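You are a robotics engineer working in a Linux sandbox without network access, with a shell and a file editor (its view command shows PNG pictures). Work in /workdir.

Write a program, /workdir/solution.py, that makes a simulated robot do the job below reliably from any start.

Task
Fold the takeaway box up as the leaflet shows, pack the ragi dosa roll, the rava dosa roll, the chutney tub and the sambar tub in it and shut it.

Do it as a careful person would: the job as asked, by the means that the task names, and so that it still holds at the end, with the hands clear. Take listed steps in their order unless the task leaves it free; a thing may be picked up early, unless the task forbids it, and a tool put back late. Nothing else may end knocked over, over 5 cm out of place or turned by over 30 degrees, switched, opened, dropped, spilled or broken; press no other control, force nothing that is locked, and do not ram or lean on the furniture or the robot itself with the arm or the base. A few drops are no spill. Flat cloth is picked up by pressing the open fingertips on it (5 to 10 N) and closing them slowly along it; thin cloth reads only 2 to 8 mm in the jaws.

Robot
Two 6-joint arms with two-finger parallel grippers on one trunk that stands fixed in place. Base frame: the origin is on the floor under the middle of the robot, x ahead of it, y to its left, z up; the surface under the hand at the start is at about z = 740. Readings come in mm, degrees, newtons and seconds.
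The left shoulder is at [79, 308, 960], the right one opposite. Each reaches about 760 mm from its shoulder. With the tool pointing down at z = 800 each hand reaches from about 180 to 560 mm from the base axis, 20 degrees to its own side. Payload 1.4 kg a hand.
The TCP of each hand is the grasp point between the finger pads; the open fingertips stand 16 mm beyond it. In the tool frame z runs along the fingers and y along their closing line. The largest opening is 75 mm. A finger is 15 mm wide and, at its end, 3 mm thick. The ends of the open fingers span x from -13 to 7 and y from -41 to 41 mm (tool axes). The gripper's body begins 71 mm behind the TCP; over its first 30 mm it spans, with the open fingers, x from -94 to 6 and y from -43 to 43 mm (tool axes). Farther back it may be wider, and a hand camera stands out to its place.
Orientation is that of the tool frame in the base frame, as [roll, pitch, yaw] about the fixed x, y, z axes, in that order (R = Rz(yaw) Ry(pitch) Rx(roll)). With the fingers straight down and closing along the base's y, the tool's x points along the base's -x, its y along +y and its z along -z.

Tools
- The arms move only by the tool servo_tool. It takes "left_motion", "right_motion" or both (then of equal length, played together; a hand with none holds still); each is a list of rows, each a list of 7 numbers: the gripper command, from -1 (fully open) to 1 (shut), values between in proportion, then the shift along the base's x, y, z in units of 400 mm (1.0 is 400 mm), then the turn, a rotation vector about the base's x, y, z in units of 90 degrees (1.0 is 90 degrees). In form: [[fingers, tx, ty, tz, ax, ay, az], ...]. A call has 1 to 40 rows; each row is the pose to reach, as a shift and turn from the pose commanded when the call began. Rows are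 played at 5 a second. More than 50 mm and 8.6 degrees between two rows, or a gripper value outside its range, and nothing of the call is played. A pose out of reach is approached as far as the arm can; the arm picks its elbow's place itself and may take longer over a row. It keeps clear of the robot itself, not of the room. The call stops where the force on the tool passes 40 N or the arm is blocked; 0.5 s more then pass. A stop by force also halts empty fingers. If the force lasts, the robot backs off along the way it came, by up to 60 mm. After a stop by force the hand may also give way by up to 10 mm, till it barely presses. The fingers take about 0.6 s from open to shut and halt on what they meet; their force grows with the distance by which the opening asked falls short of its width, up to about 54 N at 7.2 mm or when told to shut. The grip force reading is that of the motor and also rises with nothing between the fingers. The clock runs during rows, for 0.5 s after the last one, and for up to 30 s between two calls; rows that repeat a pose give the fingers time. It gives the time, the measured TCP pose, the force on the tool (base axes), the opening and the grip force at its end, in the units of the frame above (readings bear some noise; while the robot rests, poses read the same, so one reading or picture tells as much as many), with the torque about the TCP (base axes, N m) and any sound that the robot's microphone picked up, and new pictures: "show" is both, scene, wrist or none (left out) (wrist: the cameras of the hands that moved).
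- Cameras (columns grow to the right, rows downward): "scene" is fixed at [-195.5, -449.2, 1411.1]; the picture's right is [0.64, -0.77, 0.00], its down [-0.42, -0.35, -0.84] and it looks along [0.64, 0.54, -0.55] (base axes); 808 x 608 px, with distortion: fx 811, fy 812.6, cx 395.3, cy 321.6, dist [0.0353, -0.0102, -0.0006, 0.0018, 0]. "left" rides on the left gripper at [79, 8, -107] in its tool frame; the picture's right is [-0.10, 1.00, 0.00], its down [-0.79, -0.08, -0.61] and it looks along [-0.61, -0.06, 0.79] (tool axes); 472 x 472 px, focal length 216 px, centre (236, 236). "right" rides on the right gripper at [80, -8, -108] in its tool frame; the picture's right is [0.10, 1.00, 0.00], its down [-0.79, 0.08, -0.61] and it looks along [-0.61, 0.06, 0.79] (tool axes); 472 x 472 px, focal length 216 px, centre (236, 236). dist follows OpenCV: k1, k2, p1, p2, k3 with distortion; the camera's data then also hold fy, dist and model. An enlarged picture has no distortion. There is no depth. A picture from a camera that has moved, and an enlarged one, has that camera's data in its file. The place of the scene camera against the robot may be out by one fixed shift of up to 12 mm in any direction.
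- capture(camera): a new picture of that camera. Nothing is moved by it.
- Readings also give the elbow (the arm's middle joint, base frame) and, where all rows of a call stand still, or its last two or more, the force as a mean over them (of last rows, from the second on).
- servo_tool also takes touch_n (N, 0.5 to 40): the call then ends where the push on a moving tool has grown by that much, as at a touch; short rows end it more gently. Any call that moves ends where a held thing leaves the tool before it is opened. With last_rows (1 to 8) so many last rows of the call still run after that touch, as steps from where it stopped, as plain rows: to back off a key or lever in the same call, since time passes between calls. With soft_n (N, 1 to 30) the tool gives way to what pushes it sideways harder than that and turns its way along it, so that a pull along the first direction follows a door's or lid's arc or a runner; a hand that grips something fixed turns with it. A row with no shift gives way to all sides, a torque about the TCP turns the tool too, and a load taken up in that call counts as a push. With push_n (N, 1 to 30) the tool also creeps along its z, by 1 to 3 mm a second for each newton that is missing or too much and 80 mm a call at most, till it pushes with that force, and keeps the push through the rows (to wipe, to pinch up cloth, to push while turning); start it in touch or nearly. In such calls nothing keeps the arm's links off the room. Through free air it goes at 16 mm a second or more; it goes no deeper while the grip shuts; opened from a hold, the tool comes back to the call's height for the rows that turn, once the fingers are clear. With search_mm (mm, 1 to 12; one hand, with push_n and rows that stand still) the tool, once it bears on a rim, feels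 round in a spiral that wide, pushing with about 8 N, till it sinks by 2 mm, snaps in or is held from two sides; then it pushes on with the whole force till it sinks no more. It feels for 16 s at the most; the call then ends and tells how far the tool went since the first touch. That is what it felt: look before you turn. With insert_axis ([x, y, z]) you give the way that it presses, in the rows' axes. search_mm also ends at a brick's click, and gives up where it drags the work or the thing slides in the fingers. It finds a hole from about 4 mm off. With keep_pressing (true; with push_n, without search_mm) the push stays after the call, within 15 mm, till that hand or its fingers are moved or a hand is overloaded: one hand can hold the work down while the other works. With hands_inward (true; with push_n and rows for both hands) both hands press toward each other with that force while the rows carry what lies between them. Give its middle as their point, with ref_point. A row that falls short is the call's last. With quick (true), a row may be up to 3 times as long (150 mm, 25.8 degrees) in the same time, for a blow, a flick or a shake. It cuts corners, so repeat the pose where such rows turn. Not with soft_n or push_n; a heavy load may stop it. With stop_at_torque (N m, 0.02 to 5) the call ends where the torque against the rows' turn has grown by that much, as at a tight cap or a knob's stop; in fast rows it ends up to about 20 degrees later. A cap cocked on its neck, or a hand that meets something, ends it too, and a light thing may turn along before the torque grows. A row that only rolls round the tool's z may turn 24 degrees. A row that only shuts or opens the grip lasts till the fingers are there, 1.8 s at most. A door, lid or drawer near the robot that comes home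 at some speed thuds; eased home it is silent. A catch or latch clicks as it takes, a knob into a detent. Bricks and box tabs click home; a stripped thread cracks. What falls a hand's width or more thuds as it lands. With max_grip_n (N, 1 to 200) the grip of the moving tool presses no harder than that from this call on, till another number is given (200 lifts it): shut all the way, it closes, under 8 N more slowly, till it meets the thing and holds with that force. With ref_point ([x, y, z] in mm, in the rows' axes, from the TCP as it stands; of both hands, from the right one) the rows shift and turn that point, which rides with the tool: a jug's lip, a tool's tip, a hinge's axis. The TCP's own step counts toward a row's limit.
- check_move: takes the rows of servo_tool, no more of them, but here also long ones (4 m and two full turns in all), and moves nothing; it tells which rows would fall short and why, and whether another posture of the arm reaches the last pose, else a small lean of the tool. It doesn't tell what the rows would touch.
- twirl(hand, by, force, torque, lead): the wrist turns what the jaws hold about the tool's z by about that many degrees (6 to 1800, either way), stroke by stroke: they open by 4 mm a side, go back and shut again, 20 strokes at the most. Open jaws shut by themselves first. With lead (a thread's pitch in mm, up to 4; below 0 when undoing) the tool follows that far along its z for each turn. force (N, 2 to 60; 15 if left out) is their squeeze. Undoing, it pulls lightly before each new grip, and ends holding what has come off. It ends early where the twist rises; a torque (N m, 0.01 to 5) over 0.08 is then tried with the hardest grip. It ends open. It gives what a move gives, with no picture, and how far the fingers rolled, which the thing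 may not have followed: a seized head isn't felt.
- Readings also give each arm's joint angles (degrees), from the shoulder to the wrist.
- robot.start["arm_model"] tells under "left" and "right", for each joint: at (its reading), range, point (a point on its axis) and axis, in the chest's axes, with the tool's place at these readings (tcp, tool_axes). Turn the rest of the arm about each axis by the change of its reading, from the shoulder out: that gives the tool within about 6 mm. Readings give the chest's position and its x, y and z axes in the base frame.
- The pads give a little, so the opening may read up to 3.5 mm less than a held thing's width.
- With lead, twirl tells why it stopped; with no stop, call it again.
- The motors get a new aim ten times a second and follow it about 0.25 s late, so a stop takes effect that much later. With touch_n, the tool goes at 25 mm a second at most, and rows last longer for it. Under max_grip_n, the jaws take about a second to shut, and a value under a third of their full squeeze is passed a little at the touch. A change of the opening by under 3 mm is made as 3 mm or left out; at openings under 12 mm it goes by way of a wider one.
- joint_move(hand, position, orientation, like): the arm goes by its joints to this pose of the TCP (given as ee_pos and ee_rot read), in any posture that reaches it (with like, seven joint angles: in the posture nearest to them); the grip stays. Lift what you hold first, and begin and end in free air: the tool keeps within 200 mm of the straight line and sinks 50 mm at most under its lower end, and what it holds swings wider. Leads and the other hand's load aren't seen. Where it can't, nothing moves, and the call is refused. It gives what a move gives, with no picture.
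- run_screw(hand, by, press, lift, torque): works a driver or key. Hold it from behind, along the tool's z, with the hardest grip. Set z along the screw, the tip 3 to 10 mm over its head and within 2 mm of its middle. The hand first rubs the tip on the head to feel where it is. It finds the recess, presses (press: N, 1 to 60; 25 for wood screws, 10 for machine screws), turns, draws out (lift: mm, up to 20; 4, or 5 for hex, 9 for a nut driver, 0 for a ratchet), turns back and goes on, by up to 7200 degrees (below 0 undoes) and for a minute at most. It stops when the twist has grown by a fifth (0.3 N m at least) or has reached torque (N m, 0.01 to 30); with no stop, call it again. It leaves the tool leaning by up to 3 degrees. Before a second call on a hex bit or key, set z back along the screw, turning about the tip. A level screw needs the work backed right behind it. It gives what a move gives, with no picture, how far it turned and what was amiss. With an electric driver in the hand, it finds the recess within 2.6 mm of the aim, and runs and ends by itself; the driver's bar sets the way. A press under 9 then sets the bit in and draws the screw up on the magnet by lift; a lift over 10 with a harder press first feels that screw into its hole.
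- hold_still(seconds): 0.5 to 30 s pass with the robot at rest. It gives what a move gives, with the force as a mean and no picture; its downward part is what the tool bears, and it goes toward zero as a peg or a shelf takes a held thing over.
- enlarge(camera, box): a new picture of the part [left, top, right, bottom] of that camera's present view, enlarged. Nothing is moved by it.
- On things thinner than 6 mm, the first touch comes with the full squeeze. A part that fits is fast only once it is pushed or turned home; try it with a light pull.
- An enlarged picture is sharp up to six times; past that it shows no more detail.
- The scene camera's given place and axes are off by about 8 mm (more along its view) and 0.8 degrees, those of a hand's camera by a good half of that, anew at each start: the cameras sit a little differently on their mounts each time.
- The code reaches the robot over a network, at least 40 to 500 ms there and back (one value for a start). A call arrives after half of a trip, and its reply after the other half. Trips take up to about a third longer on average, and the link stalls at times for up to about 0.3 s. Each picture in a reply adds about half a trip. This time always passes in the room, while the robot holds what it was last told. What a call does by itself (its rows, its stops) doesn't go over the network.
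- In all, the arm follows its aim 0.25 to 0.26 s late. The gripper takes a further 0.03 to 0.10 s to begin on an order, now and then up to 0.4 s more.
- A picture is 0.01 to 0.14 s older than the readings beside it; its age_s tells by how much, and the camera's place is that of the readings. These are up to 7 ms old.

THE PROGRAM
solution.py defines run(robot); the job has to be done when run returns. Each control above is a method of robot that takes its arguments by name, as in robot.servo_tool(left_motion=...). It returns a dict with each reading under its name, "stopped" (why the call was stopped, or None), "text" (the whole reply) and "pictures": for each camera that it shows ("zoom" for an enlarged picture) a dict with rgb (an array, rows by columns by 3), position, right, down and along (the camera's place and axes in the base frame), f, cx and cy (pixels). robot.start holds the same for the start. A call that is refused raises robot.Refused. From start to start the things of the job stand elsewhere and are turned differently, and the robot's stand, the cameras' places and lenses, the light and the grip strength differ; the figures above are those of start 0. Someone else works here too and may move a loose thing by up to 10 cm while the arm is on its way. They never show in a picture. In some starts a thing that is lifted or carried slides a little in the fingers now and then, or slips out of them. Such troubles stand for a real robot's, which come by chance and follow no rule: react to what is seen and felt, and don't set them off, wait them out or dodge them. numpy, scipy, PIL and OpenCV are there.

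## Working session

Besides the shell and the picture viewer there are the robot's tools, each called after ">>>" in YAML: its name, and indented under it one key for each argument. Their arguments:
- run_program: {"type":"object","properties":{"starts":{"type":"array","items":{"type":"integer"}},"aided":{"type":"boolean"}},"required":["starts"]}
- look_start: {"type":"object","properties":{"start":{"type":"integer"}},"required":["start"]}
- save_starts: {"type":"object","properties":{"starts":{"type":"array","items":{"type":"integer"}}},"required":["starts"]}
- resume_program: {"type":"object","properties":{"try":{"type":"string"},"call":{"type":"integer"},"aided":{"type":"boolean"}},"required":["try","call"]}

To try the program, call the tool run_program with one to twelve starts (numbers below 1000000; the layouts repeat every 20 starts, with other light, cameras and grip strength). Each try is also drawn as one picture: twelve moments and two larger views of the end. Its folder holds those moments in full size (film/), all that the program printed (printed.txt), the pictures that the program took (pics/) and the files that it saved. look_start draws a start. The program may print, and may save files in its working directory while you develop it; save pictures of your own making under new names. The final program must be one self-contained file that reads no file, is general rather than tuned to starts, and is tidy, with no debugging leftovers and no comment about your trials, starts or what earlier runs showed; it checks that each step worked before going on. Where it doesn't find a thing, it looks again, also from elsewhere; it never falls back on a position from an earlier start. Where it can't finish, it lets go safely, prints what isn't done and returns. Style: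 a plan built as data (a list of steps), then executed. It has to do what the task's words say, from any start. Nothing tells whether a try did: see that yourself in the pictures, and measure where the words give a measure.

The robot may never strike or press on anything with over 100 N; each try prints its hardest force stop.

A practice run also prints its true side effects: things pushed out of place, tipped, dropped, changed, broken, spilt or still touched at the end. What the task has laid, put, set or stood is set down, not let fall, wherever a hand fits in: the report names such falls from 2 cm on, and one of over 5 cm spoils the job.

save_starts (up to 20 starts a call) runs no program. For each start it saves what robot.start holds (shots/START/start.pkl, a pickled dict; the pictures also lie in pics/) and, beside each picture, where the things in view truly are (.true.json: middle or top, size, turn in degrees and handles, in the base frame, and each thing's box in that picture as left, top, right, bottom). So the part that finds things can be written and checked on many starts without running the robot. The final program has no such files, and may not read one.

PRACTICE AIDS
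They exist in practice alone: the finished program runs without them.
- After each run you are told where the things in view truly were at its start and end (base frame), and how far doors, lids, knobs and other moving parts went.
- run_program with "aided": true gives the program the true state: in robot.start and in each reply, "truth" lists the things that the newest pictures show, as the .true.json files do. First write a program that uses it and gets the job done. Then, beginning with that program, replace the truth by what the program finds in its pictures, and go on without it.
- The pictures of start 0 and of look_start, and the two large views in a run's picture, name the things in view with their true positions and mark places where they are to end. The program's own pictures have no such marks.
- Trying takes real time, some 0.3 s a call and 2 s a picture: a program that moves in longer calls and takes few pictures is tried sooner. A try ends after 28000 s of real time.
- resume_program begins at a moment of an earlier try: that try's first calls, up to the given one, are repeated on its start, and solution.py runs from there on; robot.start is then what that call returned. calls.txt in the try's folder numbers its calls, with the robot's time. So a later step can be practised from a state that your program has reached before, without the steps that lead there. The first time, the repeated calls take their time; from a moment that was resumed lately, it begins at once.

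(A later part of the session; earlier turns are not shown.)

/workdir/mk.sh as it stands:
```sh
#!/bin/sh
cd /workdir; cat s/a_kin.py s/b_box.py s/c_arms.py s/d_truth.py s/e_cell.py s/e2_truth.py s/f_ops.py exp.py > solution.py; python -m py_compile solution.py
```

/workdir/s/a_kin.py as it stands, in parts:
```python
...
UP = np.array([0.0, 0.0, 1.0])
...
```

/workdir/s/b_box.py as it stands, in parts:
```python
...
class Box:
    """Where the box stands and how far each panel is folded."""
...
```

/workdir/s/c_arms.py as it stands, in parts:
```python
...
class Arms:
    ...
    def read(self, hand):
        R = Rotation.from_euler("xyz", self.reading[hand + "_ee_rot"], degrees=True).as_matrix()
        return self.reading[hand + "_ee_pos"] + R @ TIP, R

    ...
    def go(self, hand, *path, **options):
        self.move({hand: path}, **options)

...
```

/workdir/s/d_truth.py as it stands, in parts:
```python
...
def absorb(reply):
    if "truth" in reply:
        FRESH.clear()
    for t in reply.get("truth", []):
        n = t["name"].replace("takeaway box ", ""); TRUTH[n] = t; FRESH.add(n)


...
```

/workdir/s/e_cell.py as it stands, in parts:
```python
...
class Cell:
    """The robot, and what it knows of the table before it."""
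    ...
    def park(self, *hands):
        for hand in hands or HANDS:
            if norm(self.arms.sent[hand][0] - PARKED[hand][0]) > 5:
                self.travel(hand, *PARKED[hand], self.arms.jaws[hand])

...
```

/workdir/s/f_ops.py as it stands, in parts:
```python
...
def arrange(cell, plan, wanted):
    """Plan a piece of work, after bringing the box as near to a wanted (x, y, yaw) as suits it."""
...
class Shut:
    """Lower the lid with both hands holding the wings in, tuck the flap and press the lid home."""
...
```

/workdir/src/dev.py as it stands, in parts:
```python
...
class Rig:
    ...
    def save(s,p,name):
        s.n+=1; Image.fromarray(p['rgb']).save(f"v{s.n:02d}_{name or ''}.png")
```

```bash
cd /workdir; cat s/e_cell.py
```

```text
# ------------------------------------------------------------ the workplace

GOOD = 14.0  # margin with which a planned move counts as safe


def fan(leans, azimuths=range(0, 360, 30), cameras=range(0, 360, 30)):
    """Tool axes that point down, or lean from that, in every direction."""
    ways = [(0, 0)] * (0 in leans) + [(lean, a) for lean in leans if lean for a in azimuths]
    lean, azimuth, camera = np.array([(*way, c) for way in ways for c in cameras], float).T
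    return aim(mix(-UP, heading(azimuth), lean), heading(camera)), lean


class Cell:
    """The robot, and what it knows of the table before it."""

    def __init__(self, robot):
        self.arms, self.eyes = Arms(robot), Eyes(robot)
        self.box, self.level = None, TABLE
        self.things, self.packed = {}, {}
        self.fixtures, self.table_edge = np.array([[2000.0, 0, 0]]), 0.0

    def clutter(self, *without):
        """Points on all that is not the box."""
        return np.vstack([self.fixtures] + [thing.points() for name, thing in self.things.items() if name not in without])

    def tree(self, box=None, without=()):
        box_points = [] if box is None else [box.points(without)]
        return cKDTree(np.vstack([self.clutter()] + box_points))

    def travel(self, hand, tip, R, width):
        self.arms.travel(hand, tip, R, width, self.tree(self.box), self.level)

    def park(self, *hands):
        for hand in hands or HANDS:
            if norm(self.arms.sent[hand][0] - PARKED[hand][0]) > 5:
                self.travel(hand, *PARKED[hand], self.arms.jaws[hand])

    def view(self, hand, target, distance=290.0):
        """Bring a hand's camera to where it sees a point well; False if there is no such place."""
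        R, lean = fan((10, 20, 30, 40, 50), range(0, 360, 20), range(90, 271, 30))
        sight = mix(R[..., 2], -R[..., 0], 12)
        tips = target - distance * sight - R @ (CAMERA - TIP)
        balls, margin = body(hand, tips, R, OPEN)
        room = np.minimum(arm_gap(balls, self.arms.balls(OTHER[hand])), clearance(balls, self.tree(self.box)) - 10)
        margin = np.minimum(np.minimum(margin, room), tips[:, 2] - self.level - 60)
        wanted = mix(-UP, unit((target - SHOULDER[hand]) * [0.4, 1, 0]), 28)
        best = np.argmax(np.minimum(margin, 20) - 30 * norm(sight - wanted) - 6 * np.abs(R[:, 1, 0]))
        if margin[best] > 5:
            self.travel(hand, tips[best], R[best], OPEN)
        return margin[best] > 5

    def free(self, box, poses):
        """Room round the box at each of these (x, y, yaw), and whether the table bears it there."""
        local = (box.points()[::5] - box.origin) @ np.column_stack([box.U, box.V, UP])
        x, y, yaw = np.asarray(poses, float).T
        points = (np.stack([x, y, np.full_like(x, self.level)], axis=-1)[:, None] + times(local[:, 2], UP)
                  + local[:, :1] * heading(yaw)[:, None] + local[:, 1:2] * heading(yaw + 90)[:, None])
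        room = self.tree().query(points, distance_upper_bound=100)[0].min(axis=1)
        chest = norm(np.maximum(np.abs(points - CHEST[0]) - CHEST[1], 0)).min(axis=1)
        borne = x - SIDE_U * np.abs(cos(yaw)) - END_V * np.abs(sin(yaw)) - self.table_edge + 30
        return np.minimum(np.minimum(room, chest), borne)


def judge(hand, tips, R, widths, forces, tree):
    """Balls that a hand sweeps in a piece of work, as it is and as it is commanded, and its least margin."""
    balls, margin = body(hand, tips, R, widths)
    aimed, aimed_margin = body(hand, *pushing(hand, tips, R, forces), widths)
    least = min(margin.min(), aimed_margin.min() + 8, clearance(balls, tree).min() * 2)
    return np.concatenate([balls, aimed]), least


class Hold:
    """One hand's shut fingers pressing the box to the table while the other works."""
    AXES, LEANS = fan((0, 15, 28, 40))

    def __init__(self, cell, box, hand, spots, work, weight, later=(), push=0 * UP):
        self.cell, self.hand, self.weight = cell, hand, weight
        tips = np.repeat(box.at(*np.transpose(spots), CARD), len(self.AXES), axis=0)
        R = np.tile(self.AXES, (len(spots), 1, 1))
        tips[:, 2] += overhang(R)
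        cost = np.tile(self.LEANS, len(spots)) * 0.3 + np.repeat(np.arange(len(spots)), len(self.AXES))
        balls, margin = body(hand, tips, R, 0)
        self.margin = -100.0
        keep = margin > 0
        if not keep.any():
            return
        tips, R, cost, balls, margin = tips[keep], R[keep], cost[keep], balls[keep], margin[keep]
        aimed_tips, aimed_R = pushing(hand, tips, R, -weight * UP - push)
        aimed, aimed_margin = body(hand, aimed_tips, aimed_R, 0)
        tree = cKDTree(np.vstack([cell.clutter()] + [state.points(without=("base",)) for state in (box, *later)]))
        for lift in (45, 90):
            margin = np.minimum(margin, body(hand, tips + UP * lift, R, 0)[1] + 10)
        margin = np.minimum.reduce([margin + 10, aimed_margin + 15] + [
            2 * clearance(balls + UP * lift, tree, skip_fingertips=True) for lift in (0, 30, 60, 90)])
        keep = np.argsort(-margin)[:max(1, np.sum(margin > 4))]
        margin = np.minimum.reduce([margin[keep], arm_gap(balls[keep], work) + 10, arm_gap(aimed[keep], work) + 10])
        best = np.argmax(np.minimum(margin, 26) - cost[keep] - 0.12 * norm(aimed_tips - tips)[keep])
        self.margin, self.tip, self.R = margin[best], tips[keep[best]], R[keep[best]]

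    def against(self, push):
        """The row that holds the box against the other hand's push."""
        return pushing(self.hand, self.tip, self.R, -self.weight * UP - 0.6 * push * [1, 1, 0])

    def down(self):
        cell, hand = self.cell, self.hand
        cell.travel(hand, self.tip + UP * 90, self.R, 0)
        cell.confirm(hand)
        cell.arms.go(hand, (self.tip + UP * 40,), (self.tip + UP * 8,), step=20)
        cell.arms.go(hand, pushing(hand, self.tip - UP * 2, self.R, -7 * UP), step=5, rest=1)
        self.tip = cell.arms.pose(hand)[0]
        cell.arms.go(hand, self.against(0 * UP), step=8)

    def off(self):
        tip = self.cell.arms.pose(self.hand)[0]
        self.cell.arms.go(self.hand, (tip, self.R), (tip + UP * 10,), (tip + UP * 90,), step=16)


class Lane:
    """The upright plane across a crease, in which a hand pushes a panel over: x runs inward, z up."""

    def __init__(self, cell, hand, crease, inward, camera):
        self.cell, self.hand, self.crease, self.inward = cell, hand, crease, inward
        self.camera, self.hold = camera, None

    def point(self, x, z):
        return self.crease + times(x, self.inward) + times(z, UP)

    def pose(self, x, z, lean, width, finger=-1):
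        """The hand's pose with its outer (-1) or inner (1) finger at a point."""
        R = aim(mix(-UP, self.inward, lean), self.camera * np.cross(self.inward, UP))
        return self.point(x, z) - times(finger * width / 2, mix(self.inward, UP, lean)), R

    def judge(self, rows, tree):
        """Rate rows of (x, z, lean, opening, push inward, push up)."""
        x, z, lean, width, push, lift = np.array(rows, float).T
        return judge(self.hand, *self.pose(x, z, lean, width), width, times(push, self.inward) + times(lift, UP), tree)

    def finger(self, finger=-1):
        tip, R = self.cell.arms.pose(self.hand)
        return tip + finger * R[:, 1] * np.sign(R[:, 1] @ self.inward) * self.cell.arms.width(self.hand) / 2

    def where(self, finger=-1):
        offset = self.finger(finger) - self.crease
        return np.array([offset @ self.inward, offset[2]])

    def felt(self, finger=-1):
        force = self.cell.arms.force(self.hand, self.finger(finger))
        return np.array([force @ self.inward, force[2]])

    def stroke(self, rows, finger=-1, step=9, rest=0, **options):
        """Go through rows of (x, z, lean, opening, push inward, push up) in one go."""
        forces = [self.inward * row[4] + UP * row[5] for row in rows]
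        paths = {self.hand: [(*pushing(self.hand, *self.pose(*row[:4], finger), force, self.point(*row[:2])), row[3])
                             for row, force in zip(rows, forces)]}
        if self.hold:
            paths[self.hold.hand] = [self.hold.against(force) for force in forces]
        self.cell.arms.move(paths, step, rest, **options)
        trace(self, finger)

    def put(self, x, z, lean, width, force=(0, 0), **options):
        self.stroke([(x, z, lean, width, *force)], **options)

    def track(self, x, z, lean, width, least, most, finger=-1, rest=0):
        """Go to a point, making up for the force met so far, within bounds."""
        self.put(x, z, lean, width, np.clip(self.felt(finger), least, most), finger=finger, rest=rest)

    def feel_table(self, x, lean, width):
        """Lower the outer finger to the table, and count heights from there."""
        below = overhang(self.pose(x, 0, lean, width)[1]) * (width == 0)
        self.put(x, below + 18, lean, width, step=20)
        for z in below + np.array([4, 0, -4, -8, -12]):
            self.put(x, z, lean, width, rest=1)
            if self.where()[1] > z + 2.5:
                break
        self.crease = self.crease + UP * (self.where()[1] - below)


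class WallGrip:
    """A hand gripping a standing wall, to shift or tilt the box by it."""

    def __init__(self, cell, box, hands, walls, motion, work=None):
        """motion: the turns and shifts, as (R, t), that the box is to go through."""
        self.cell, self.margin, best = cell, -100.0, -1e9
        turns, shifts = map(np.array, zip(*motion))
        for wall, along in walls:
            _, crease, away, _ = PANELS[wall]
            flat = np.add(crease, np.multiply(away, 28)) + along * np.abs(away[::-1])
            tip = box.on(wall, flat) if wall != "front wall" else box.at(along, -EAR_V, 27)
            line = box.U * away[1] - box.V * away[0]
            tree = cell.tree(box, without=(wall, "wall top", "inner wall") if wall == "front wall" else (wall,))
            for hand, camera, lean in itertools.product(hands, (1, -1), (0, 15, -15, 30, -30)):
                R = aim(mix(-UP, line, lean), camera * line)
                before, margin = body(hand, tip - np.outer((0, 30, 65), R[:, 2]), R * np.ones((3, 1, 1)), 44)
                balls, on_way = body(hand, turns @ tip + shifts, turns @ R, 10)
                after = body(hand, turns[-1] @ (tip - 60 * R[:, 2]) + shifts[-1], turns[-1] @ R, 30)[1]
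                margin = min(margin.min(), on_way.min(), after)
                if margin < 0:
                    continue
                others = body(OTHER[hand], *PARKED[OTHER[hand]], OPEN)[0] if work is None else work
                margin = min(margin + 5, arm_gap(balls, others).min() + 10, 2 * clearance(before, tree).min() + 10)
                score = min(margin, 30) - 0.25 * abs(lean) - 0.02 * abs(along)
                if score > best:
                    best, self.margin, self.hand, self.tip, self.R, self.box = score, margin, hand, tip, R, box
                    self.thickness = 9 if wall == "front wall" else CARD

    def take(self):
        cell, hand = self.cell, self.hand
        cell.travel(hand, self.tip - 65 * self.R[:, 2], self.R, 44)
        cell.confirm(hand)
        shift, spin = self.box.change_to(cell.box)
        self.tip, self.R = spin @ self.tip + shift, spin @ self.R
        cell.arms.go(hand, (self.tip - 50 * self.R[:, 2], self.R), (self.tip,), step=25)
        cell.arms.go(hand, (None, None, 0), rest=3)
        if not 0.8 < cell.arms.width(hand) < self.thickness + 4:
            raise Trouble("the wall is not in the jaws")

    def let_go(self):
        tip, R = self.cell.arms.sent[self.hand]
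        self.cell.arms.go(self.hand, (tip, R, 32), rest=2)
        self.cell.arms.go(self.hand, (tip - 65 * R[:, 2],), step=25)
```

```bash
cd /workdir; sed -n 1,330p s/f_ops.py
```

```text
# ----------------------------------------------------------- moving the box

def glide(box, goal):
    """Evenly spaced (x, y, yaw) from where the box stands to a goal."""
    change = np.array([*(goal[:2] - box.origin[:2]), wrap(goal[2] - box.yaw)])
    count = int(max(norm(change[:2]) / 18, abs(change[2]) / 5)) + 2
    return np.array([*box.origin[:2], box.yaw]) + np.linspace(0, 1, count)[:, None] * change


class Carry:
    """Slide the box over the table by one of its standing walls."""

    def __init__(self, cell, box, goal):
        self.cell, self.goal = cell, goal
        walls = [(f"{side} side", v) for side in SIDES.values() for v in (0, -35, 35) if box.angles[f"{side} side"] > 65]
        if box.angles["inner wall"] > 80:
            walls += [("front wall", u) for u in (0, -35, 35)]
        motion = [box.change_to(box.moved(*pose))[::-1] for pose in glide(box, goal)]
        self.grip = WallGrip(cell, box, HANDS, walls, motion)
        self.margin = self.grip.margin

    def run(self):
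        cell, grip = self.cell, self.grip
        grip.take()
        changes = [cell.box.change_to(cell.box.moved(*pose)) for pose in glide(cell.box, self.goal)]
        cell.arms.go(grip.hand, *((spin @ grip.tip + shift + UP, spin @ grip.R) for shift, spin in changes), rest=1)
        cell.box = cell.box.moved(*self.goal)
        grip.let_go()


class Drag:
    """Slide the flat blank over the table under the fingertips; it cannot be turned this way."""
    WEIGHT = 12.0

    def __init__(self, cell, box, goal):
        self.cell, self.shift = cell, np.array([*(goal[:2] - box.origin[:2]), 0])
        self.tip = box.at(0, 60, CARD)
        R, lean = fan((0, 15, 28))
        options = []
        for hand in HANDS:
            margin = np.minimum.reduce([body(hand, self.tip + offset + UP * z, R, 0)[1]
                                        for offset in (0, self.shift) for z in (-10, 90)])
            score = np.minimum(margin, 40) - 0.5 * lean
            options.append((score.max(), margin[np.argmax(score)], hand, R[np.argmax(score)]))
        _, self.margin, self.hand, self.R = max(options, key=lambda option: option[0])

    def run(self):
        cell, arms, hand = self.cell, self.cell.arms, self.hand
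        cell.travel(hand, self.tip + UP * 90, self.R, 0)
        cell.confirm(hand)
        arms.go(hand, (self.tip + UP * 8,), step=20)
        arms.go(hand, pushing(hand, self.tip - UP * 2, self.R, -5 * UP), step=5, rest=1)
        start = arms.pose(hand)[0]
        force = self.WEIGHT * (0.45 * unit(self.shift) - UP)
        shares = np.linspace(0, 1, int(norm(self.shift) / 14) + 2)
        arms.go(hand, pushing(hand, start, self.R, -self.WEIGHT * UP),
                *(pushing(hand, start + self.shift * k, self.R, force) for k in shares), step=15, rest=1)
        end = arms.pose(hand)[0]
        cell.box = cell.box.moved(*(cell.box.origin + end - start)[:2], cell.box.yaw)
        arms.go(hand, (end, self.R), (end + UP * 10,), (end + UP * 90,), step=16)


def arrange(cell, plan, wanted):
    """Plan a piece of work, after bringing the box as near to a wanted (x, y, yaw) as suits it."""
    for attempt in range(4):
        box = cell.box
        flat = max(box.angles["left side"], box.angles["right side"]) < 65
        here = np.array([*box.origin[:2], box.yaw])
        yaws = [box.yaw] if flat else wanted[2] + np.arange(-40, 41, 10)
        poses = np.array(list(itertools.product(wanted[0] + np.arange(-80, 121, 20),
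                                                wanted[1] + np.arange(-240, 241, 20), yaws)))
        room = cell.free(box, poses)
        least = min(15, cell.free(box, [here])[0] - 2)
        poses = np.vstack([here, poses[room > max(least, 8)]])
        cost = np.hypot(norm((poses - wanted)[:, :2] * [1.5, 1]), 3 * wrap(poses[:, 2] - wanted[2]))
        cost[0] -= 60 + 100 * attempt
        best = (0, None, None)
        for index in np.argsort(cost)[:160]:
            work = plan(box.moved(*poses[index]))
            margin, shift = work.margin + (4 if index == 0 else 0), None
            if index and margin > best[0]:
                if cell.free(box, glide(box, poses[index])).min() < min(least, 6):
                    continue
                shift = (Drag if flat else Carry)(cell, box, poses[index])
                margin = min(margin, shift.margin + 6)
            if margin > best[0]:
                best = (margin, work, shift)
            if margin >= GOOD:
                break
        _, work, shift = best
        note("arrange", type(work).__name__, here, best[0], shift and poses[index])
        if work is None:
            break
        cell.park()
        if shift is None:
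            return work
        shift.run()
        cell.survey()
    raise Trouble("there is no place for the box where the hands can do this")


# ----------------------------------------------------------------- folding

class SideFold:
    """Pry a side wall off the table by its edge and press it right over, so that it springs back upright."""
    KEY_ROWS = [(-62, 90, 8, OPEN, 0, 0), (-62, 0, 8, OPEN, 0, 0), (-52, 0, 8, OPEN, 13, 0), (-30, 35, 8, OPEN, 9, 0),
                (0, 45, 8, 40, 6, 0), (46, 15, 8, 25, 4, -20)]

    def __init__(self, cell, box, s):
        self.cell, self.s, self.name, self.margin = cell, s, f"{SIDES[s]} side", -100.0
        tree, options = cell.tree(), []
        for hand, v, camera in itertools.product(HANDS, (0, -25, 25, -50, 50), (1, -1)):
            lane = Lane(cell, hand, box.at(s * SIDE_U, v), -s * box.U, camera)
            work, margin = lane.judge(self.KEY_ROWS, tree)
            on_table = lane.point(-75, 0)[0] - cell.table_edge
            options.append((min(margin, on_table + 10), v, lane, work))
        for margin, v, lane, work in sorted(options, key=lambda option: -min(option[0], 40))[:6]:
            if margin <= max(self.margin, 0):
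                continue
            holder = OTHER[lane.hand]
            toward = np.sign((SHOULDER[holder] - box.origin) @ box.V)
            spots = [(s * u, v + toward * dv) for u, dv in ((0, 30), (0, 42), (-12, 42), (0, 54)) if abs(v + toward * dv) < 85]
            hold = Hold(cell, box, holder, spots, work, 20, push=lane.inward * 8)
            if min(margin, hold.margin) > self.margin:
                self.margin, self.lane, self.hold, self.v = min(margin, hold.margin), lane, hold, v
            if self.margin > 28:
                break

    def press_edge(self, angle, push):
        """Bring the pad against the wall's edge; tells where that edge is."""
        lane = self.lane
        height, down = max(WALL * sin(angle) - 9, 0), -2 * (angle < 10)
        lane.put(-WALL * cos(angle) - 12, height + 3, 8, OPEN, step=14)
        lane.put(-WALL * cos(angle), height, 8, OPEN, (3, down))
        for share in (0.55, 1):
            lane.put(lane.where()[0], height, 8, OPEN, (push * share, down), step=14)
        if lane.where()[0] > 16 - WALL * cos(angle):
            self.back_off()
            raise Trouble("the finger rode over the wall's edge")
        return lane.where()[0]

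    def back_off(self):
        x, z = self.lane.where()
        self.lane.stroke([(x, z + 3, 8, OPEN, 0, 0), (-67, max(z + 3, 20), 8, OPEN, 0, 0)], step=20)

    def pry(self):
        """A brisk lift by friction, after which the edge stays clear of the table."""
        x = self.press_edge(0, 13)
        rows = [(x + WALL * (1 - cos(a)), WALL * sin(a), 8, OPEN, 13, lift) for a, lift in ((5, 3), (13, 3), (22, 2), (30, 1))]
        self.lane.stroke(rows + rows[-1:] + [(x, 27, 8, OPEN, 0, 0), (-66, 22, 8, OPEN, 0, 0)], step=22)

    def lift(self, start):
        """Carry the edge up by friction till the wall is steep enough to be pushed."""
        lane = self.lane
        x = self.press_edge(start, 12)
        for before, angle in itertools.pairwise([start] + [a for a in (25, 42) if a > start]):
            lane.put(lane.where()[0] + WALL * (cos(before) - cos(angle)), WALL * sin(angle) - 8, 8, OPEN, (12, 0))
            if lane.where()[0] > x + WALL * (cos(start) - cos(angle)) + 28:
                self.back_off()
                raise Trouble("the finger slipped off the wall's edge")

    def run(self):
        cell, lane = self.cell, self.lane
        self.hold.down()
        cell.travel(lane.hand, *lane.pose(-62, 90, 8, OPEN), OPEN)
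        cell.confirm(lane.hand)
        lane.crease, lane.inward, lane.hold = cell.box.at(self.s * SIDE_U, self.v), -self.s * cell.box.U, self.hold
        lane.feel_table(-64, 8, OPEN)
        angle = cell.box.angles[self.name]
        if angle < 7:
            self.pry()
            angle = 9
        if angle < 42:
            self.lift(angle)
        for a in (55, 75, 95, 112, 126):
            lane.track(-44 * cos(a) - 1.5, 44 * sin(a), 8, OPEN if a < 80 else 40, (0, -4), (9, 2))
        for x, z in ((36, 33), (43, 26), (46, 19), (46, 14), (46, 14)):
            lane.track(x, z, 8, 25, (2, -20), (4, 0))
        for a in (150, 125, 105, 88):
            lane.put(-45 * cos(a) - 3, 45 * sin(a) + 2, 8, 25)
        lane.put(-12, 46, 8, 45)
        lane.put(-12, 90, 8, 45, step=25)
        self.hold.off()
        cell.box = cell.box.folded({self.name: 90, **{f"{SIDES[self.s]} {end} ear": -40 for end in ENDS.values()}})


class GripFold:
    """Grip a panel, turn it far over its crease, bring it back to square and let go."""

    def __init__(self, cell, box, name, goal, grips, schedules, spots, weight):
        """grips: (point, tool axes) on the flat panel; schedules: first and last angles of the other creases."""
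        self.cell, self.name, self.margin = cell, name, -100.0
        start, clutter, options = box.angles[name], cell.tree(), []
        for schedule, ahead in itertools.product(schedules, (0, 14)):
            angles = np.r_[np.arange(start + ahead, goal - 4, 8), goal]
            states = [{other: first + (last - first) * k for other, (first, last) in schedule.items()} | {name: angle}
                      for angle, k in zip(angles, np.linspace(0, 1, len(angles)))]
            frames = self.frames(box, states)
            for hand, grip in itertools.product(HANDS, grips):
                tips, R = self.poses(frames, grip)
                balls, margin = body(hand, tips, R, CARD)
                before, ready = body(hand, tips[0] - np.outer((0, 50), R[0, :, 2]), R[[0, 0]], 48)
                margin = np.minimum.accumulate(np.minimum(margin + 8, 2 * clearance(balls, clutter)))
                count = np.sum(margin > GOOD) - 1
                if ready.min() > 4 and count > 2 and angles[count - 1] > min(start + 60, goal - 13):
                    least = min(margin[count], ready.min() + 10)
                    score = angles[count - 1] + min(least, 30) - 0.3 * ahead
                    options.append((score, least, hand, grip, states[:count], np.concatenate([balls[:count + 1:2], before])))
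        for _, margin, hand, grip, states, work in sorted(options, key=lambda option: -option[0])[:5]:
            hold = Hold(cell, box, OTHER[hand], spots, work, weight, [box.folded(states[1]), box.folded(states[-1])])
            if min(margin, hold.margin) > self.margin:
                self.margin, self.hand, self.grip, self.states, self.hold = min(margin, hold.margin), hand, grip, states, hold
            if self.margin >= GOOD:
                break

    def frames(self, box, states):
        """The panel as it stands now, turned as in the first state; then the panel in each state."""
        frames = [box.folded(state).frame(self.name) for state in states]
        return [(*box.frame(self.name), frames[0][1])] + [(shift, axes, axes) for shift, axes in frames]

    @staticmethod
    def poses(frames, grip):
        shifts, axes, facing = map(np.array, zip(*frames))
        return shifts + axes[..., :2] @ grip[0], facing @ grip[1]

    def way(self, states):
        return list(zip(*self.poses(self.frames(self.cell.box, states), self.grip)))

    def run(self):
        cell, arms, hand, name = self.cell, self.cell.arms, self.hand, self.name
        self.hold.down()
        tip, R = self.way(self.states)[0]
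        cell.travel(hand, tip - 50 * R[:, 2], R, 48)
        cell.confirm(hand)
        over, first, *way = self.way(self.states)
        arms.go(hand, over, (None, None, 16), first, step=18, rest=1)
        arms.go(hand, (None, None, 0), rest=3)
        if not 0.8 < arms.width(hand) < 7:
            raise Trouble(f"the {name} is not in the jaws")
        note(name, hand, self.states[0], self.states[-1], self.margin, cell.angles())
        arms.go(hand, *way, step=15, rest=8)
        note("  top", arms.width(hand), cell.angles())
        settled = max(0.62 * (self.states[-1][name] - 12), self.states[0][name])
        back = [state for state in self.states[::-1] if state[name] > settled + 3]
        back.append({**(back or self.states)[-1], name: settled})
        way = self.way(back)[1:]
        arms.go(hand, *way, step=15)
        arms.go(hand, (None, None, 30), rest=3)
        tip, R = way[-1]
        arms.go(hand, (tip - 55 * R[:, 2],), step=20)
        self.hold.off()
        cell.box = cell.box.folded({name: settled})


def ear_fold(cell, box, s, t):
    down = np.array([-s, 0.0, 0])
    grips = [(np.array([s * (SIDE_U + 32), t * (EAR_V + 40 + 4 * camera)]), aim(down, np.array([0, t * camera, 0.0])))
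             for camera in (1, -1)]
    spots = [(s * u, t * v) for u, v in ((0, -20), (-25, -20), (0, -50), (-30, -50), (-40, 30))]
    return GripFold(cell, box, f"{SIDES[s]} {ENDS[t]} ear", 163, grips, [{f"{SIDES[s]} side": (90, 90)}], spots, 12)


def wing_fold(cell, box, s):
    out, down = np.array([s, 0.0, 0]), np.array([0, -1.0, 0])
    grips = [(np.array([s * (WING_U + 33), 296.0]), aim(mix(down, -out, slant), camera * out))
             for camera, slant in ((1, 20), (1, 30), (-1, 5))]
    a, b = box.angles["back wall"], box.angles["lid"]
    schedules = [{"back wall": (a + first, a + last), "lid": (b + first / 2, b + last / 2)}
                 for first, last in ((0, 0), (0, 20), (14, 20), (14, 36))]
    spots = [(-s * u, v) for u, v in ((40, -30), (55, -50), (20, -55), (55, 0))]
    return GripFold(cell, box, f"{SIDES[s]} lid wing", 150, grips, schedules, spots, 16)


def flap_fold(cell, box):
    down, across = np.array([0, -1.0, 0]), np.array([1.0, 0, 0])
    grips = [(np.array([u, FLAP_V + 22]), aim(mix(down, across, -0.6 * u), camera * across))
             for camera in (1, -1) for u in (0, 40, -40)]
    a, b = box.angles["back wall"], box.angles["lid"]
    schedules = [{"back wall": (a + first, a - last), "lid": (b + first / 2, b - last)}
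                 for first in (0, 20) for last in (10, 22)]
    spots = [(u, v) for u in (-55, 55) for v in (-50, 0, 50)]
    return GripFold(cell, box, "lid flap", 136, grips, schedules, spots, 14)


class FrontFold:
    """Raise the front wall, roll the inner wall over the ears and press its tabs home."""
    KEY_ROWS = [(-135, 60, 50, 0, 0, 0), (-135, 8, 50, 0, 0, 0), (-60, 24, 50, 0, 6, 0), (-3, 48, 35, 0, 6, 0),
                (-30, 45, 35, 52, 4, -6), (0, 22, 0, 30, 8, -8), (0, 11, 0, 30, 8, -15), (3, 54, 0, 0, 0, -22)]

    def __init__(self, cell, box):
        self.cell, self.margin = cell, -100.0
        tree = cell.tree()
        tipped = turn(box.U, -2.5)
        raised = [(np.eye(3), 0 * UP), (tipped, box.origin - tipped @ box.origin + UP * 38)]
        for hand, u, camera in itertools.product(HANDS, (0, -20, 20), (1, -1)):
            lane = Lane(cell, hand, box.at(u, -END_V), box.V, camera)
            work, margin = lane.judge(self.KEY_ROWS, tree)
            margin = min(margin, 30 - abs(u) / 4)
            if margin <= max(self.margin, 0):
                continue
            hold = Hold(cell, box, OTHER[hand], [(u, v) for v in (20, 35, 50, 65)], work, 18, push=box.V * 6)
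            walls = [(f"{side} side", v) for side in SIDES.values() for v in (-30, 10)]
            grip = WallGrip(cell, box, [OTHER[hand]], walls, raised, work[:3])
            if min(margin, hold.margin, grip.margin) > self.margin:
                self.margin, self.lane, self.u = min(margin, hold.margin, grip.margin), lane, u
                self.hold, self.grip = hold, grip

    def get_under(self):
        """The other hand lifts the box by a side, so that the finger can slip under the front."""
        cell, lane, grip = self.cell, self.lane, self.grip
        lane.feel_table(-135, 50, 0)
        lane.put(-135, 7, 50, 0)
        grip.take()
        lane.crease[:2], lane.inward = cell.box.at(self.u, -END_V)[:2], cell.box.V
        tipped = turn(cell.box.U, -2.5) @ grip.R
        cell.arms.go(grip.hand, (grip.tip + UP * 38, tipped), step=10, rest=1)
        lane.put(-97, 7, 50, 0, step=15)
        cell.arms.go(grip.hand, (grip.tip + UP * 9, tipped), step=8)
        grip.let_go()

    def run(self):
        cell, lane = self.cell, self.lane
        cell.travel(lane.hand, *lane.pose(-135, 60, 50, 0), 0)
        cell.confirm(lane.hand)
        lane.crease, lane.inward = cell.box.at(self.u, -END_V), cell.box.V
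        self.get_under()
        self.hold.down()
        lane.crease[:2], lane.inward, lane.hold = cell.box.at(self.u, -END_V)[:2], cell.box.V, self.hold
        for x, z, lean in ((-92, 17, 50), (-84, 24, 50), (-72, 24, 50), (-60, 24, 50), (-48, 24, 50), (-39, 29, 47), (-29, 36, 43), (-19, 41, 38),
```

```bash
cd /workdir; sed -n 330,620p s/f_ops.py; cat exp.py; cat tmp/fake.py
```

```text
        for x, z, lean in ((-92, 17, 50), (-84, 24, 50), (-72, 24, 50), (-60, 24, 50), (-48, 24, 50), (-39, 29, 47), (-29, 36, 43), (-19, 41, 38),
                           (-11, 45, 35), (-7, 48, 35)):
            lane.track(x, z, lean, 0, (2, -2), (9, 6))
        lane.hold = None
        for x, z, lean, width in ((-8, 64, 35, 0), (0, 82, 35, 20), (10, 83, 35, 52), (20, 78, 35, 52), (28, 68, 33, 52),
                                  (32, 57, 30, 52), (32, 46, 26, 50), (28, 36, 21, 43)):
            lane.track(x, z, lean, width, (0, -9), (4, 1), finger=1)
        for z, lean, width in ((22, 14, 36), (22, 4, 31), (17, 0, 30), (13, 0, 30), (13, 0, 30)):
            lane.track(-3, z, lean, width, (5, -22), (7, -4), rest=1)
        for width in (22, 14, 0, 0):
            lane.put(-2, max(lane.where()[1], 13), 0, width, (4, -3), rest=2)
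        if cell.arms.width(lane.hand) > 12:
            raise Trouble("the inner wall does not go down")
        x, z = lane.where() + [cell.arms.width(lane.hand) / 2, 0]
        cell.arms.sounds.clear()
        for sunk, squeeze in enumerate((28, 20, 14, 10)):
            if "click" not in str(cell.arms.sounds):
                lane.put(x, z - sunk, 0, 0, (0, -19), rest=2, max_grip_n=squeeze)
        lane.put(x, z, 0, 0)
        lane.put(x - 11, 13, 0, 22, rest=2, max_grip_n=200)
        lane.put(x - 11, 75, 0, 22, step=20)
        lane.put(x, 75, 0, 0, rest=2)
        lane.put(x, 55, 0, 0)
        for push in (5, 12, 18):
            lane.put(x, max(lane.where()[1], 48), 0, 0, (0, -push), rest=2)
        lane.put(x, 62, 0, 0)
        lane.put(x, 100, 0, 0, step=25)
        note("sounds", cell.arms.sounds)
        self.hold.off()
        cell.box = cell.box.folded({"front wall": 90, "wall top": 90, "inner wall": 90,
                                    "left front ear": 90, "right front ear": 90})


class BackFold:
    """Tilt the tray, set a finger under the lid near its hinge and lower the tray; then push the lid on over."""
    TILT, REACH = 40, 112
    APPROACH = [(-335, 90, 50), (-265, 100, 60), (-190, 115, 68)]
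    RAISING = [(40, 36, 72), (32, 42, 70), (22, 48, 68), (11, 54, 66), (0, 60, 62), (0, 72, 58), (0, 84, 55), (0, 95, 52)]
    CLOSING = [(25, 120, 50), (37, 120, 45), (48, 116, 40), (58, 110, 35), (68, 104, 30), (78, 98, 30)]

    def __init__(self, cell, box):
        self.cell, self.margin = cell, -100.0
        tree = cell.tree()
        rows = [*self.APPROACH, *(self.raising(*state) for state in self.RAISING), *map(self.closing, self.CLOSING)]
        motion = [self.tilted(box, angle) for angle in (0, self.TILT / 2, self.TILT)]
        for hand, u, camera in itertools.product(HANDS, (0, -25, 25), (1, -1)):
            lane = Lane(cell, hand, box.at(u, END_V), -box.V, camera)
            work, margin = lane.judge([(*row, 0, 3, 0) for row in rows], tree)
            margin = min(margin, 30 - abs(u) / 4)
            if margin <= max(self.margin, 0):
                continue
            grip = WallGrip(cell, box, [OTHER[hand]], [("front wall", u)], motion, work[:len(rows) - 3])
            if min(margin, grip.margin) > self.margin:
                self.margin, self.lane, self.grip, self.u = min(margin, grip.margin), lane, grip, u

    @staticmethod
    def tilted(box, angle):
        spin, pivot = turn(box.U, angle), box.at(0, -END_V)
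        return spin, pivot - spin @ pivot

    def raising(self, tilt, rise, lean):
        return (2 * END_V * (1 - cos(tilt)) - self.REACH * cos(rise) - 4, 2 * END_V * sin(tilt) + self.REACH * sin(rise), lean)

    @staticmethod
    def closing(state):
        angle, along, lean = state
        return along * sin(angle) - 2, 56 + along * cos(angle), lean

    def run(self):
        cell, arms, lane, grip = self.cell, self.cell.arms, self.lane, self.grip
        grip.take()
        box = cell.box
        lane.crease, lane.inward = box.at(self.u, END_V), -box.V
        cell.travel(lane.hand, *lane.pose(*self.APPROACH[0], 0), 0)

        def holder(tilt, push=0 * UP, at=None):
            spin, shift = self.tilted(box, tilt)
            return pushing(grip.hand, spin @ grip.tip + shift, spin @ grip.R, push, at)

        def push(x, z, lean, tilt, rise, newtons):
            force = newtons * mix(UP, lane.inward, rise)
            arms.move({lane.hand: [pushing(lane.hand, *lane.pose(x, z, lean, 0), force)],
                       grip.hand: [holder(tilt, -force, lane.point(x, z))]}, step=20)
            trace(lane, -1); note(cell.angles(), TRUTH["takeaway box"]["tilt"])

        arms.go(grip.hand, *(holder(tilt) for tilt in np.linspace(0, self.TILT, 9)), step=20)
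        lane.stroke([(*row, 0, 0, 0) for row in self.APPROACH[1:]], step=30)
        for i, (tilt, rise, lean) in enumerate(self.RAISING):
            push(*self.raising(tilt, rise, lean), tilt, rise, min(2 * i, 4))
        for state in self.CLOSING[:2]:
            push(*self.closing(state), 0, 90 + state[0], 3)
        arms.go(grip.hand, (grip.tip, grip.R))
        arms.go(grip.hand, (None, None, 44), rest=2)
        away = grip.tip + UP * 42
        arms.go(grip.hand, (away - box.V * 12,), (away - box.V * 70,), step=15)
        for state in self.CLOSING[2:]:
            lane.put(*self.closing(state), 0, (1, -3), step=15)
        lane.stroke([(*self.closing(state), 0, 0, -3) for state in self.CLOSING[-2:1:-1]], step=25)
        arms.go(grip.hand, (away - box.V * 12, None, 70), (grip.tip - box.V * 12,), (grip.tip - box.V * 4, None, 0), step=20, rest=3)
        lane.stroke([(x, z, 50, 0, 0, 0) for x, z in ((60, 150), (20, 170), (-30, 175), (-90, 175), (-130, 190))], step=30)
        grip.let_go()
        cell.box = box.folded({"back wall": 43, "lid": 35})


# ----------------------------------------------------------------- packing

class Pack:
    """Take a roll or a tub and set it down at its place in the box."""

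    def __init__(self, cell, name, places):
        """places: (u, v) in the box; a roll lies along v."""
        self.cell, self.name, self.margin = cell, name, -100.0
        box, thing = cell.box, cell.things[name]
        self.roll = "roll" in name
        self.opening, self.squeeze = (50, 4.5) if self.roll else (72, 9)
        across = thing.yaw + (np.array([0, 180]) if self.roll else np.arange(0, 360, 20))
        placed = box.yaw + (np.array([0, 180]) if self.roll else np.arange(0, 360, 30))
        across, placed, lean, cant = np.array(list(itertools.product(
            across, placed, (0, 12, -12, 24, -24, 36, -36, 46, -46), (0, 12, -12, 24, -24) if self.roll else (0,)))).T

        def axes(closing):
            along = heading(closing + 90)
            return aim(mix(mix(-UP, heading(closing), cant), along, lean), along)

        R0, R1 = axes(across), axes(placed)
        height = np.maximum(overhang(R0) + 3 + 25 * np.abs(sin(cant)), 7)
        pick = np.array([*thing.centre[:2], thing.bottom]) + times(height, UP) + times(8 * np.tan(np.radians(np.abs(lean))), R0[..., 2] * [1, 1, 0])
        around = cKDTree(np.vstack([cell.clutter(name, "steel dosa platter"), box.points()]))
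        inside = cKDTree(np.vstack([cell.clutter(name), box.points(without=("base",))]))
        best = -1e9
        for hand, (rank, (u, v)) in itertools.product(HANDS, enumerate(places)):
            offset = pick - [*thing.centre[:2], thing.bottom]
            put = box.at(u, v, CARD + 1) + np.einsum("nij,nkj,nk->ni", R1, R0, offset)
            margin = np.full(len(R0), 40.0)
            for tips, R, width, tree, lifts in ((pick, R0, self.opening, around, (0, 45)),
                                                (put, R1, thing.size[0] + 6, inside, (0, 35, 70))):
                for lift in lifts:
                    balls, room = body(hand, tips + UP * lift, R, width)
                    floor = (balls[:, :, 2] - RADII)[:, BEHIND > 25].min(axis=1) - cell.level
                    margin = np.minimum.reduce([margin, room + 8, 3 * clearance(balls, tree) + 12, 3 * floor])
            score = np.minimum(margin, 24) - 0.15 * np.abs(lean) - 0.4 * np.abs(cant) - 3 * rank
            i = np.argmax(score)
            if score[i] > best:
                best, self.margin, self.hand, self.place = score[i], margin[i], hand, (u, v)
                self.pick, self.put, self.yaw = (pick[i], R0[i]), (put[i], R1[i]), box.yaw
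                self.info = lean[i], cant[i]

    def run(self):
        cell, arms, hand, name = self.cell, self.cell.arms, self.hand, self.name
        thing, (tip, R) = cell.things[name], self.pick
        note("pack", name, hand, self.margin, self.info, self.place)
        cell.travel(hand, tip + UP * 45, R, self.opening)
        arms.go(hand, (tip,), step=12, rest=1)
        arms.go(hand, (None, None, 0), rest=8, max_grip_n=self.squeeze)
        held = arms.width(hand)
        note("  held", held, arms.reading[hand + "_finger_force"])
        if abs(held - thing.size[0]) > 8:
            raise Trouble(f"the {name} is not in the jaws")
        arms.go(hand, (tip + UP * 40,), step=12, carrying=True)
        del cell.things[name]
        tip, R = self.put
        arms.travel(hand, tip + UP * 70, R, 0, cell.tree(cell.box), cell.level, load=22)
        cell.confirm(hand)
        arms.go(hand, (tip + UP * 12,), step=15, carrying=True)
        arms.go(hand, (tip,), step=5, rest=1, carrying=True)
        note("  at", arms.width(hand), arms.force(hand, tip))
        arms.go(hand, (None, None, held + 9), rest=4, max_grip_n=200)
        arms.go(hand, (tip + UP * 70,), step=15)
        cell.things[name] = Thing(cell.box.at(*self.place, CARD + thing.size[2] / 2), thing.size, self.yaw)


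# ---------------------------------------------------------------- shutting

class Clamp:
    """An open hand astride an edge of the lid: one finger on the lid, the other against what hangs from that edge."""
    AXES, LEANS = fan((20, 30, 40, 50, 60), range(0, 360, 15), range(0, 360, 15))

    def __init__(self, hand, name, states, edge, trees):
        """edge: the place on the flat crease; states: the box on its way, the last two with the panel pushed in."""
        self.hand, self.margin, self.edge, self.name = hand, -100.0, np.array(edge, float), name
        self.away = np.array(PANELS[name][2], float)
        frames = [state.frame("lid")[1] for state in states]
        self.best = -1e9
        for width in (45, 60, 74):
            R = self.AXES
            jaws = R[..., 1] * np.sign(R[..., 1] @ (frames[-1][:, :2] @ self.away))[:, None]
            keep = np.ones(len(R), bool)
            for axes in (frames[-3], frames[-1]):
                out, depth = axes[:, :2] @ self.away, width * jaws @ axes[:, 2]
                keep &= (depth > 17) & (depth < 38) & (width * jaws @ out > 20)
                keep &= (R[..., 2] @ out < -0.3) & (R[..., 2] @ axes[:, 2] > 0.25)
            R, jaws, margin, balls = R[keep], jaws[keep], 40.0, []
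            for state, tree in zip(states, trees):
                if len(R):
                    swept, room = body(hand, self.tips(state, R, jaws, width, 0), R, width)
                    margin = np.minimum.reduce([np.broadcast_to(margin, room.shape), room, 3 * clearance(swept, tree, True) + 18])
                    balls.append(swept)
            if len(R):
                depth = width * jaws @ frames[-3][:, 2]
                score = np.minimum(margin, 25) + 0.5 * np.minimum(depth, 26)
                i = np.argmax(score)
                if score[i] > self.best:
                    self.best, self.margin, self.R, self.jaws, self.width = score[i], margin[i], R[i], jaws[i], width
                    self.balls = np.array(balls)[:, i]

    def tips(self, state, R, jaws, width, gap, above=0):
        """Where the hand is with one finger on the lid and the other so far outside the crease."""
        axes = state.frame("lid")[1]
        out, down = axes[:, :2] @ self.away, axes[:, 2]
        rise = CARD / 2 + above + np.maximum(-13 * R[..., 0] @ down, 7 * R[..., 0] @ down)
        on_lid = state.on("lid", self.edge) + times(gap - width * jaws @ out, out) - times(rise, down)
        return on_lid + jaws * width / 2

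    def row(self, state, gap, above=0, inward=0, downward=0):
        axes = state.frame("lid")[1]
        tip = self.tips(state, self.R, self.jaws, self.width, gap, above)
        return (*pushing(self.hand, tip, self.R, axes @ [*(-inward * self.away), downward]), self.width)

    def gap(self, arms, state):
        tip, R = arms.pose(self.hand)
        outer = tip + R[:, 1] * np.sign(R[:, 1] @ self.jaws) * self.width / 2
        return state.frame("lid")[1].T @ (outer - state.on("lid", self.edge))


class Shut:
    """Lower the lid with both hands holding the wings in, tuck the flap and press the lid home."""

    def __init__(self, cell, box):
        self.cell, self.margin = cell, -100.0
        states = self.states(box)
        clutter = cell.clutter()
        trees = [cKDTree(np.vstack([clutter, state.points()])) for state in states]
        sides = {hand: s for s in SIDES for hand in HANDS if (s * box.U[1] > 0) == (hand == "left")}
        for first in HANDS:
            second = OTHER[first]
            clamps = {hand: Clamp(hand, f"{SIDES[sides[hand]]} lid wing", states[skip:5], (sides[hand] * WING_U, LID_V + 125),
                                  trees[skip:5]) for hand, skip in ((first, 0), (second, 1))}
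            margin = min(clamp.margin for clamp in clamps.values())
            if margin < max(self.margin, 0):
                continue
            margin = min(margin, arm_gap(clamps[second].balls[-1], clamps[first].balls[-1]) + 10)
            for hand, u in itertools.product(HANDS, (25, 50)):
                tuck = Clamp(hand, "lid flap", states[4:], (sides[hand] * u, FLAP_V), trees[4:])
                least = min(margin, tuck.margin)
                if least > 0:
                    least = min(least, arm_gap(tuck.balls, clamps[OTHER[hand]].balls[-1]).min() + 10)
                if least > self.margin:
                    self.margin, self.clamps, self.tuck, self.first = least, clamps, tuck, first

    @staticmethod
    def states(box):
        a, b = box.angles["back wall"], box.angles["lid"]
        inside = {f"{side} lid wing": 90 for side in SIDES.values()}
        return [box, box.folded({"back wall": 68, "lid": max(b + 5, 40)})] + [
            box.folded({"back wall": a, "lid": b, **inside, "lid flap": flap})
            for a, b, flap in ((80, 44, 70), (88, 52, 70), (90, 67, 70), (90, 72, 90), (90, 79, 90))]

    def run(self):
        cell, arms, clamps, tuck = self.cell, self.cell.arms, self.clamps, self.tuck
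        first, second = clamps[self.first], clamps[OTHER[self.first]]
        states = self.states(cell.box)
        note("shut", self.margin, self.first, tuck.hand, [(c.width, c.R[:, 2].round(2).tolist()) for c in (first, second, tuck)])

        def tell(tag, state, *hands):
            b = TRUTH["takeaway box"]
            note(tag, cell.angles(), b["centre"][:2], *[c.gap(arms, state) for c in hands])

        cell.travel(first.hand, *first.row(states[0], 70, 20))
        arms.go(first.hand, first.row(states[0], 18, 18), first.row(states[1], 18), step=15)
        cell.box = states[1]
        tell("one", states[1], first)
        cell.travel(second.hand, *second.row(states[1], 70, 15))
        arms.go(second.hand, second.row(states[1], 18, 8), step=15)
        arms.move({c.hand: [c.row(states[1], 0, 0, 3)] for c in (first, second)}, step=10, rest=1)
        tell("two", states[1], first, second)
        for state in states[2:5]:
            arms.move({c.hand: [c.row(state, -2, 0, 4, 1.5)] for c in (first, second)}, step=10, rest=1)
            tell("down", state, first, second)
        keeper, leaver = clamps[OTHER[tuck.hand]], clamps[tuck.hand]
        arms.move({c.hand: [c.row(states[4], 4, 0, 0, 2)] for c in (first, second)}, step=10)
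        arms.go(leaver.hand, leaver.row(states[4], 25, 25), leaver.row(states[4], 50, 50), step=15)
        cell.box = states[4]
        tell("left", states[4], keeper)
        cell.travel(tuck.hand, *tuck.row(states[4], 45, 30))
        arms.go(tuck.hand, tuck.row(states[4], 20, 3), step=12)
        tell("ready", states[4], tuck)
        for state, gap in ((states[4], 0), (states[5], -4), (states[6], -4)):
            arms.move({tuck.hand: [tuck.row(state, gap, 0, 3, 2)], keeper.hand: [keeper.row(state, 4, 0, 0, 1)]}, step=8, rest=1)
            tell("tuck", state, tuck)
@guarded
def run(robot):
    print(robot.start["text"][:300])
    cell=Cell(robot)
    print(robot.check_move(left_motion=[[0.5,0,0,-16/400,0,0,0]])["text"][:300])
    cell.box=Box(341,-14,-77,740,{"left side":90,"right side":90,"front wall":90,"wall top":90,"inner wall":90,"back wall":21,"lid":25})
    t=np.array([330.,-210,870]); z=unit(np.array([290,60,790.])-t)
    cell.travel("right",t,aim(mix(z,-UP,15),np.array([-0.3,0,1.])),75)
    Image.fromarray(robot.capture(camera="right")["pictures"]["right"]["rgb"]).save("r.png")
    Image.fromarray(robot.enlarge(camera="scene",box=[330,270,600,470])["pictures"]["zoom"]["rgb"]).save("z.png")
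"""offline dry run: ideal arms, box follows the program's expectations"""
import sys,pickle,time,json,glob,os
sys.path.insert(0,'/workdir/tmp')
src=open('/workdir/solution.py').read(); G={}; exec(src,G); globals().update({k:v for k,v in G.items() if not k.startswith('__')})
os.chdir('/workdir')
from lay2 import truth
EARS={**{f'{s} side':90 for s in('left','right')},**{f'{s} {e} ear':88 for s in('left','right') for e in('front','back')}}
class Fake:
    class Refused(Exception): pass
    def __init__(s,i):
        s.start=pickle.load(open(f'shots/{i}/start.pkl','rb')); s.r=dict(s.start); s.T=truth(i); s.calls=0; s.start['truth']=list(s.T.values())
    def servo_tool(s,**k):
        r=dict(s.r); s.calls+=1
        for h in HANDS:
            m=k.get(h+'_motion')
            if not m: continue
            m=np.array(m); assert len(m)<=40
            P=np.vstack([[0,0,0],m[:,1:4]*400]); Rr=Rotation.from_rotvec(np.vstack([[0,0,0],m[:,4:]*np.pi/2]))
            assert norm(np.diff(P,axis=0)).max()<=50 and np.degrees((Rr[1:]*Rr[:-1].inv()).magnitude()).max()<=8.6
            R0=Rotation.from_euler('xyz',r[h+'_ee_rot'],degrees=True); Rs=(Rr*R0).as_matrix(); tips=r[h+'_ee_pos']+P+Rs@TIP
            mg=body(h,tips,Rs,0)[1][1:].min()
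            if mg<-3: print('   LOW MARGIN',h,round(mg),tips[-1])
            r[h+'_ee_pos']=r[h+'_ee_pos']+P[-1]; r[h+'_ee_rot']=(Rr[-1]*R0).as_euler('xyz',degrees=True); r[h+'_width']=max({4.5:32,9:56}.get(k.get('max_grip_n'),2),(1-m[-1,0])*37.5)
        r['t']+=len(m if m is not None else k['left_motion'])/5+.8; r['text']=''; r['stopped']=None; r.pop('truth',None); s.r=r; return r
def shot(s,cell,camera,tag):
    if cell.box is None:
        b=s.robot.T['takeaway box']; cell.box=Box(*b['centre'][:2],b['yaw'],740,eval(os.environ.get('ANG','{}')))
        for n,t in s.robot.T.items():
            if 'size' in t and 'takeaway' not in n: cell.things[n]=Thing(t['centre'],t['size'],t['yaw'])
G['Eyes'].shot=shot; G['trace']=lambda *a:0; G['SideFold'].lift=G['SideFold'].pry=lambda *a:True
G['Lane'].feel_table=lambda s,x,l,w:s.put(x,0,l,w)
if __name__=='__main__':
  for i in map(int,sys.argv[1:]):
    t=time.time(); f=Fake(i)
    try: G['run'](f)
    except G['Trouble'] as e: print('TROUBLE',e)
    print(i,'calls',f.calls,'cpu',round(time.time()-t))
```

```bash
cd /workdir; cat > exp.py <<'E'
@guarded
def run(robot):
    cell=Cell(robot); arms=cell.arms; absorb(robot.start)
    tip,R=arms.read("left")
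    arms.go("left",(tip+UP*75,),step=15)
    cell.box=Box(340,-13,283,740,{"left side":90,"right side":90,"front wall":90,"wall top":90,"inner wall":90,"back wall":21,"lid":25,
       "left lid wing":75,"right lid wing":75,"lid flap":74,**{f'{s} {e} ear':88 for s in('left','right') for e in('front','back')}})
    cell.park()
    cell.survey()
    arrange(cell, lambda b: Shut(cell,b), np.array((320,0,270))).run()
    Image.fromarray(robot.enlarge(camera="scene",box=[300,230,620,470])["pictures"]["zoom"]["rgb"]).save("z.png")
E
./mk.sh
```

```text
(no output)
```

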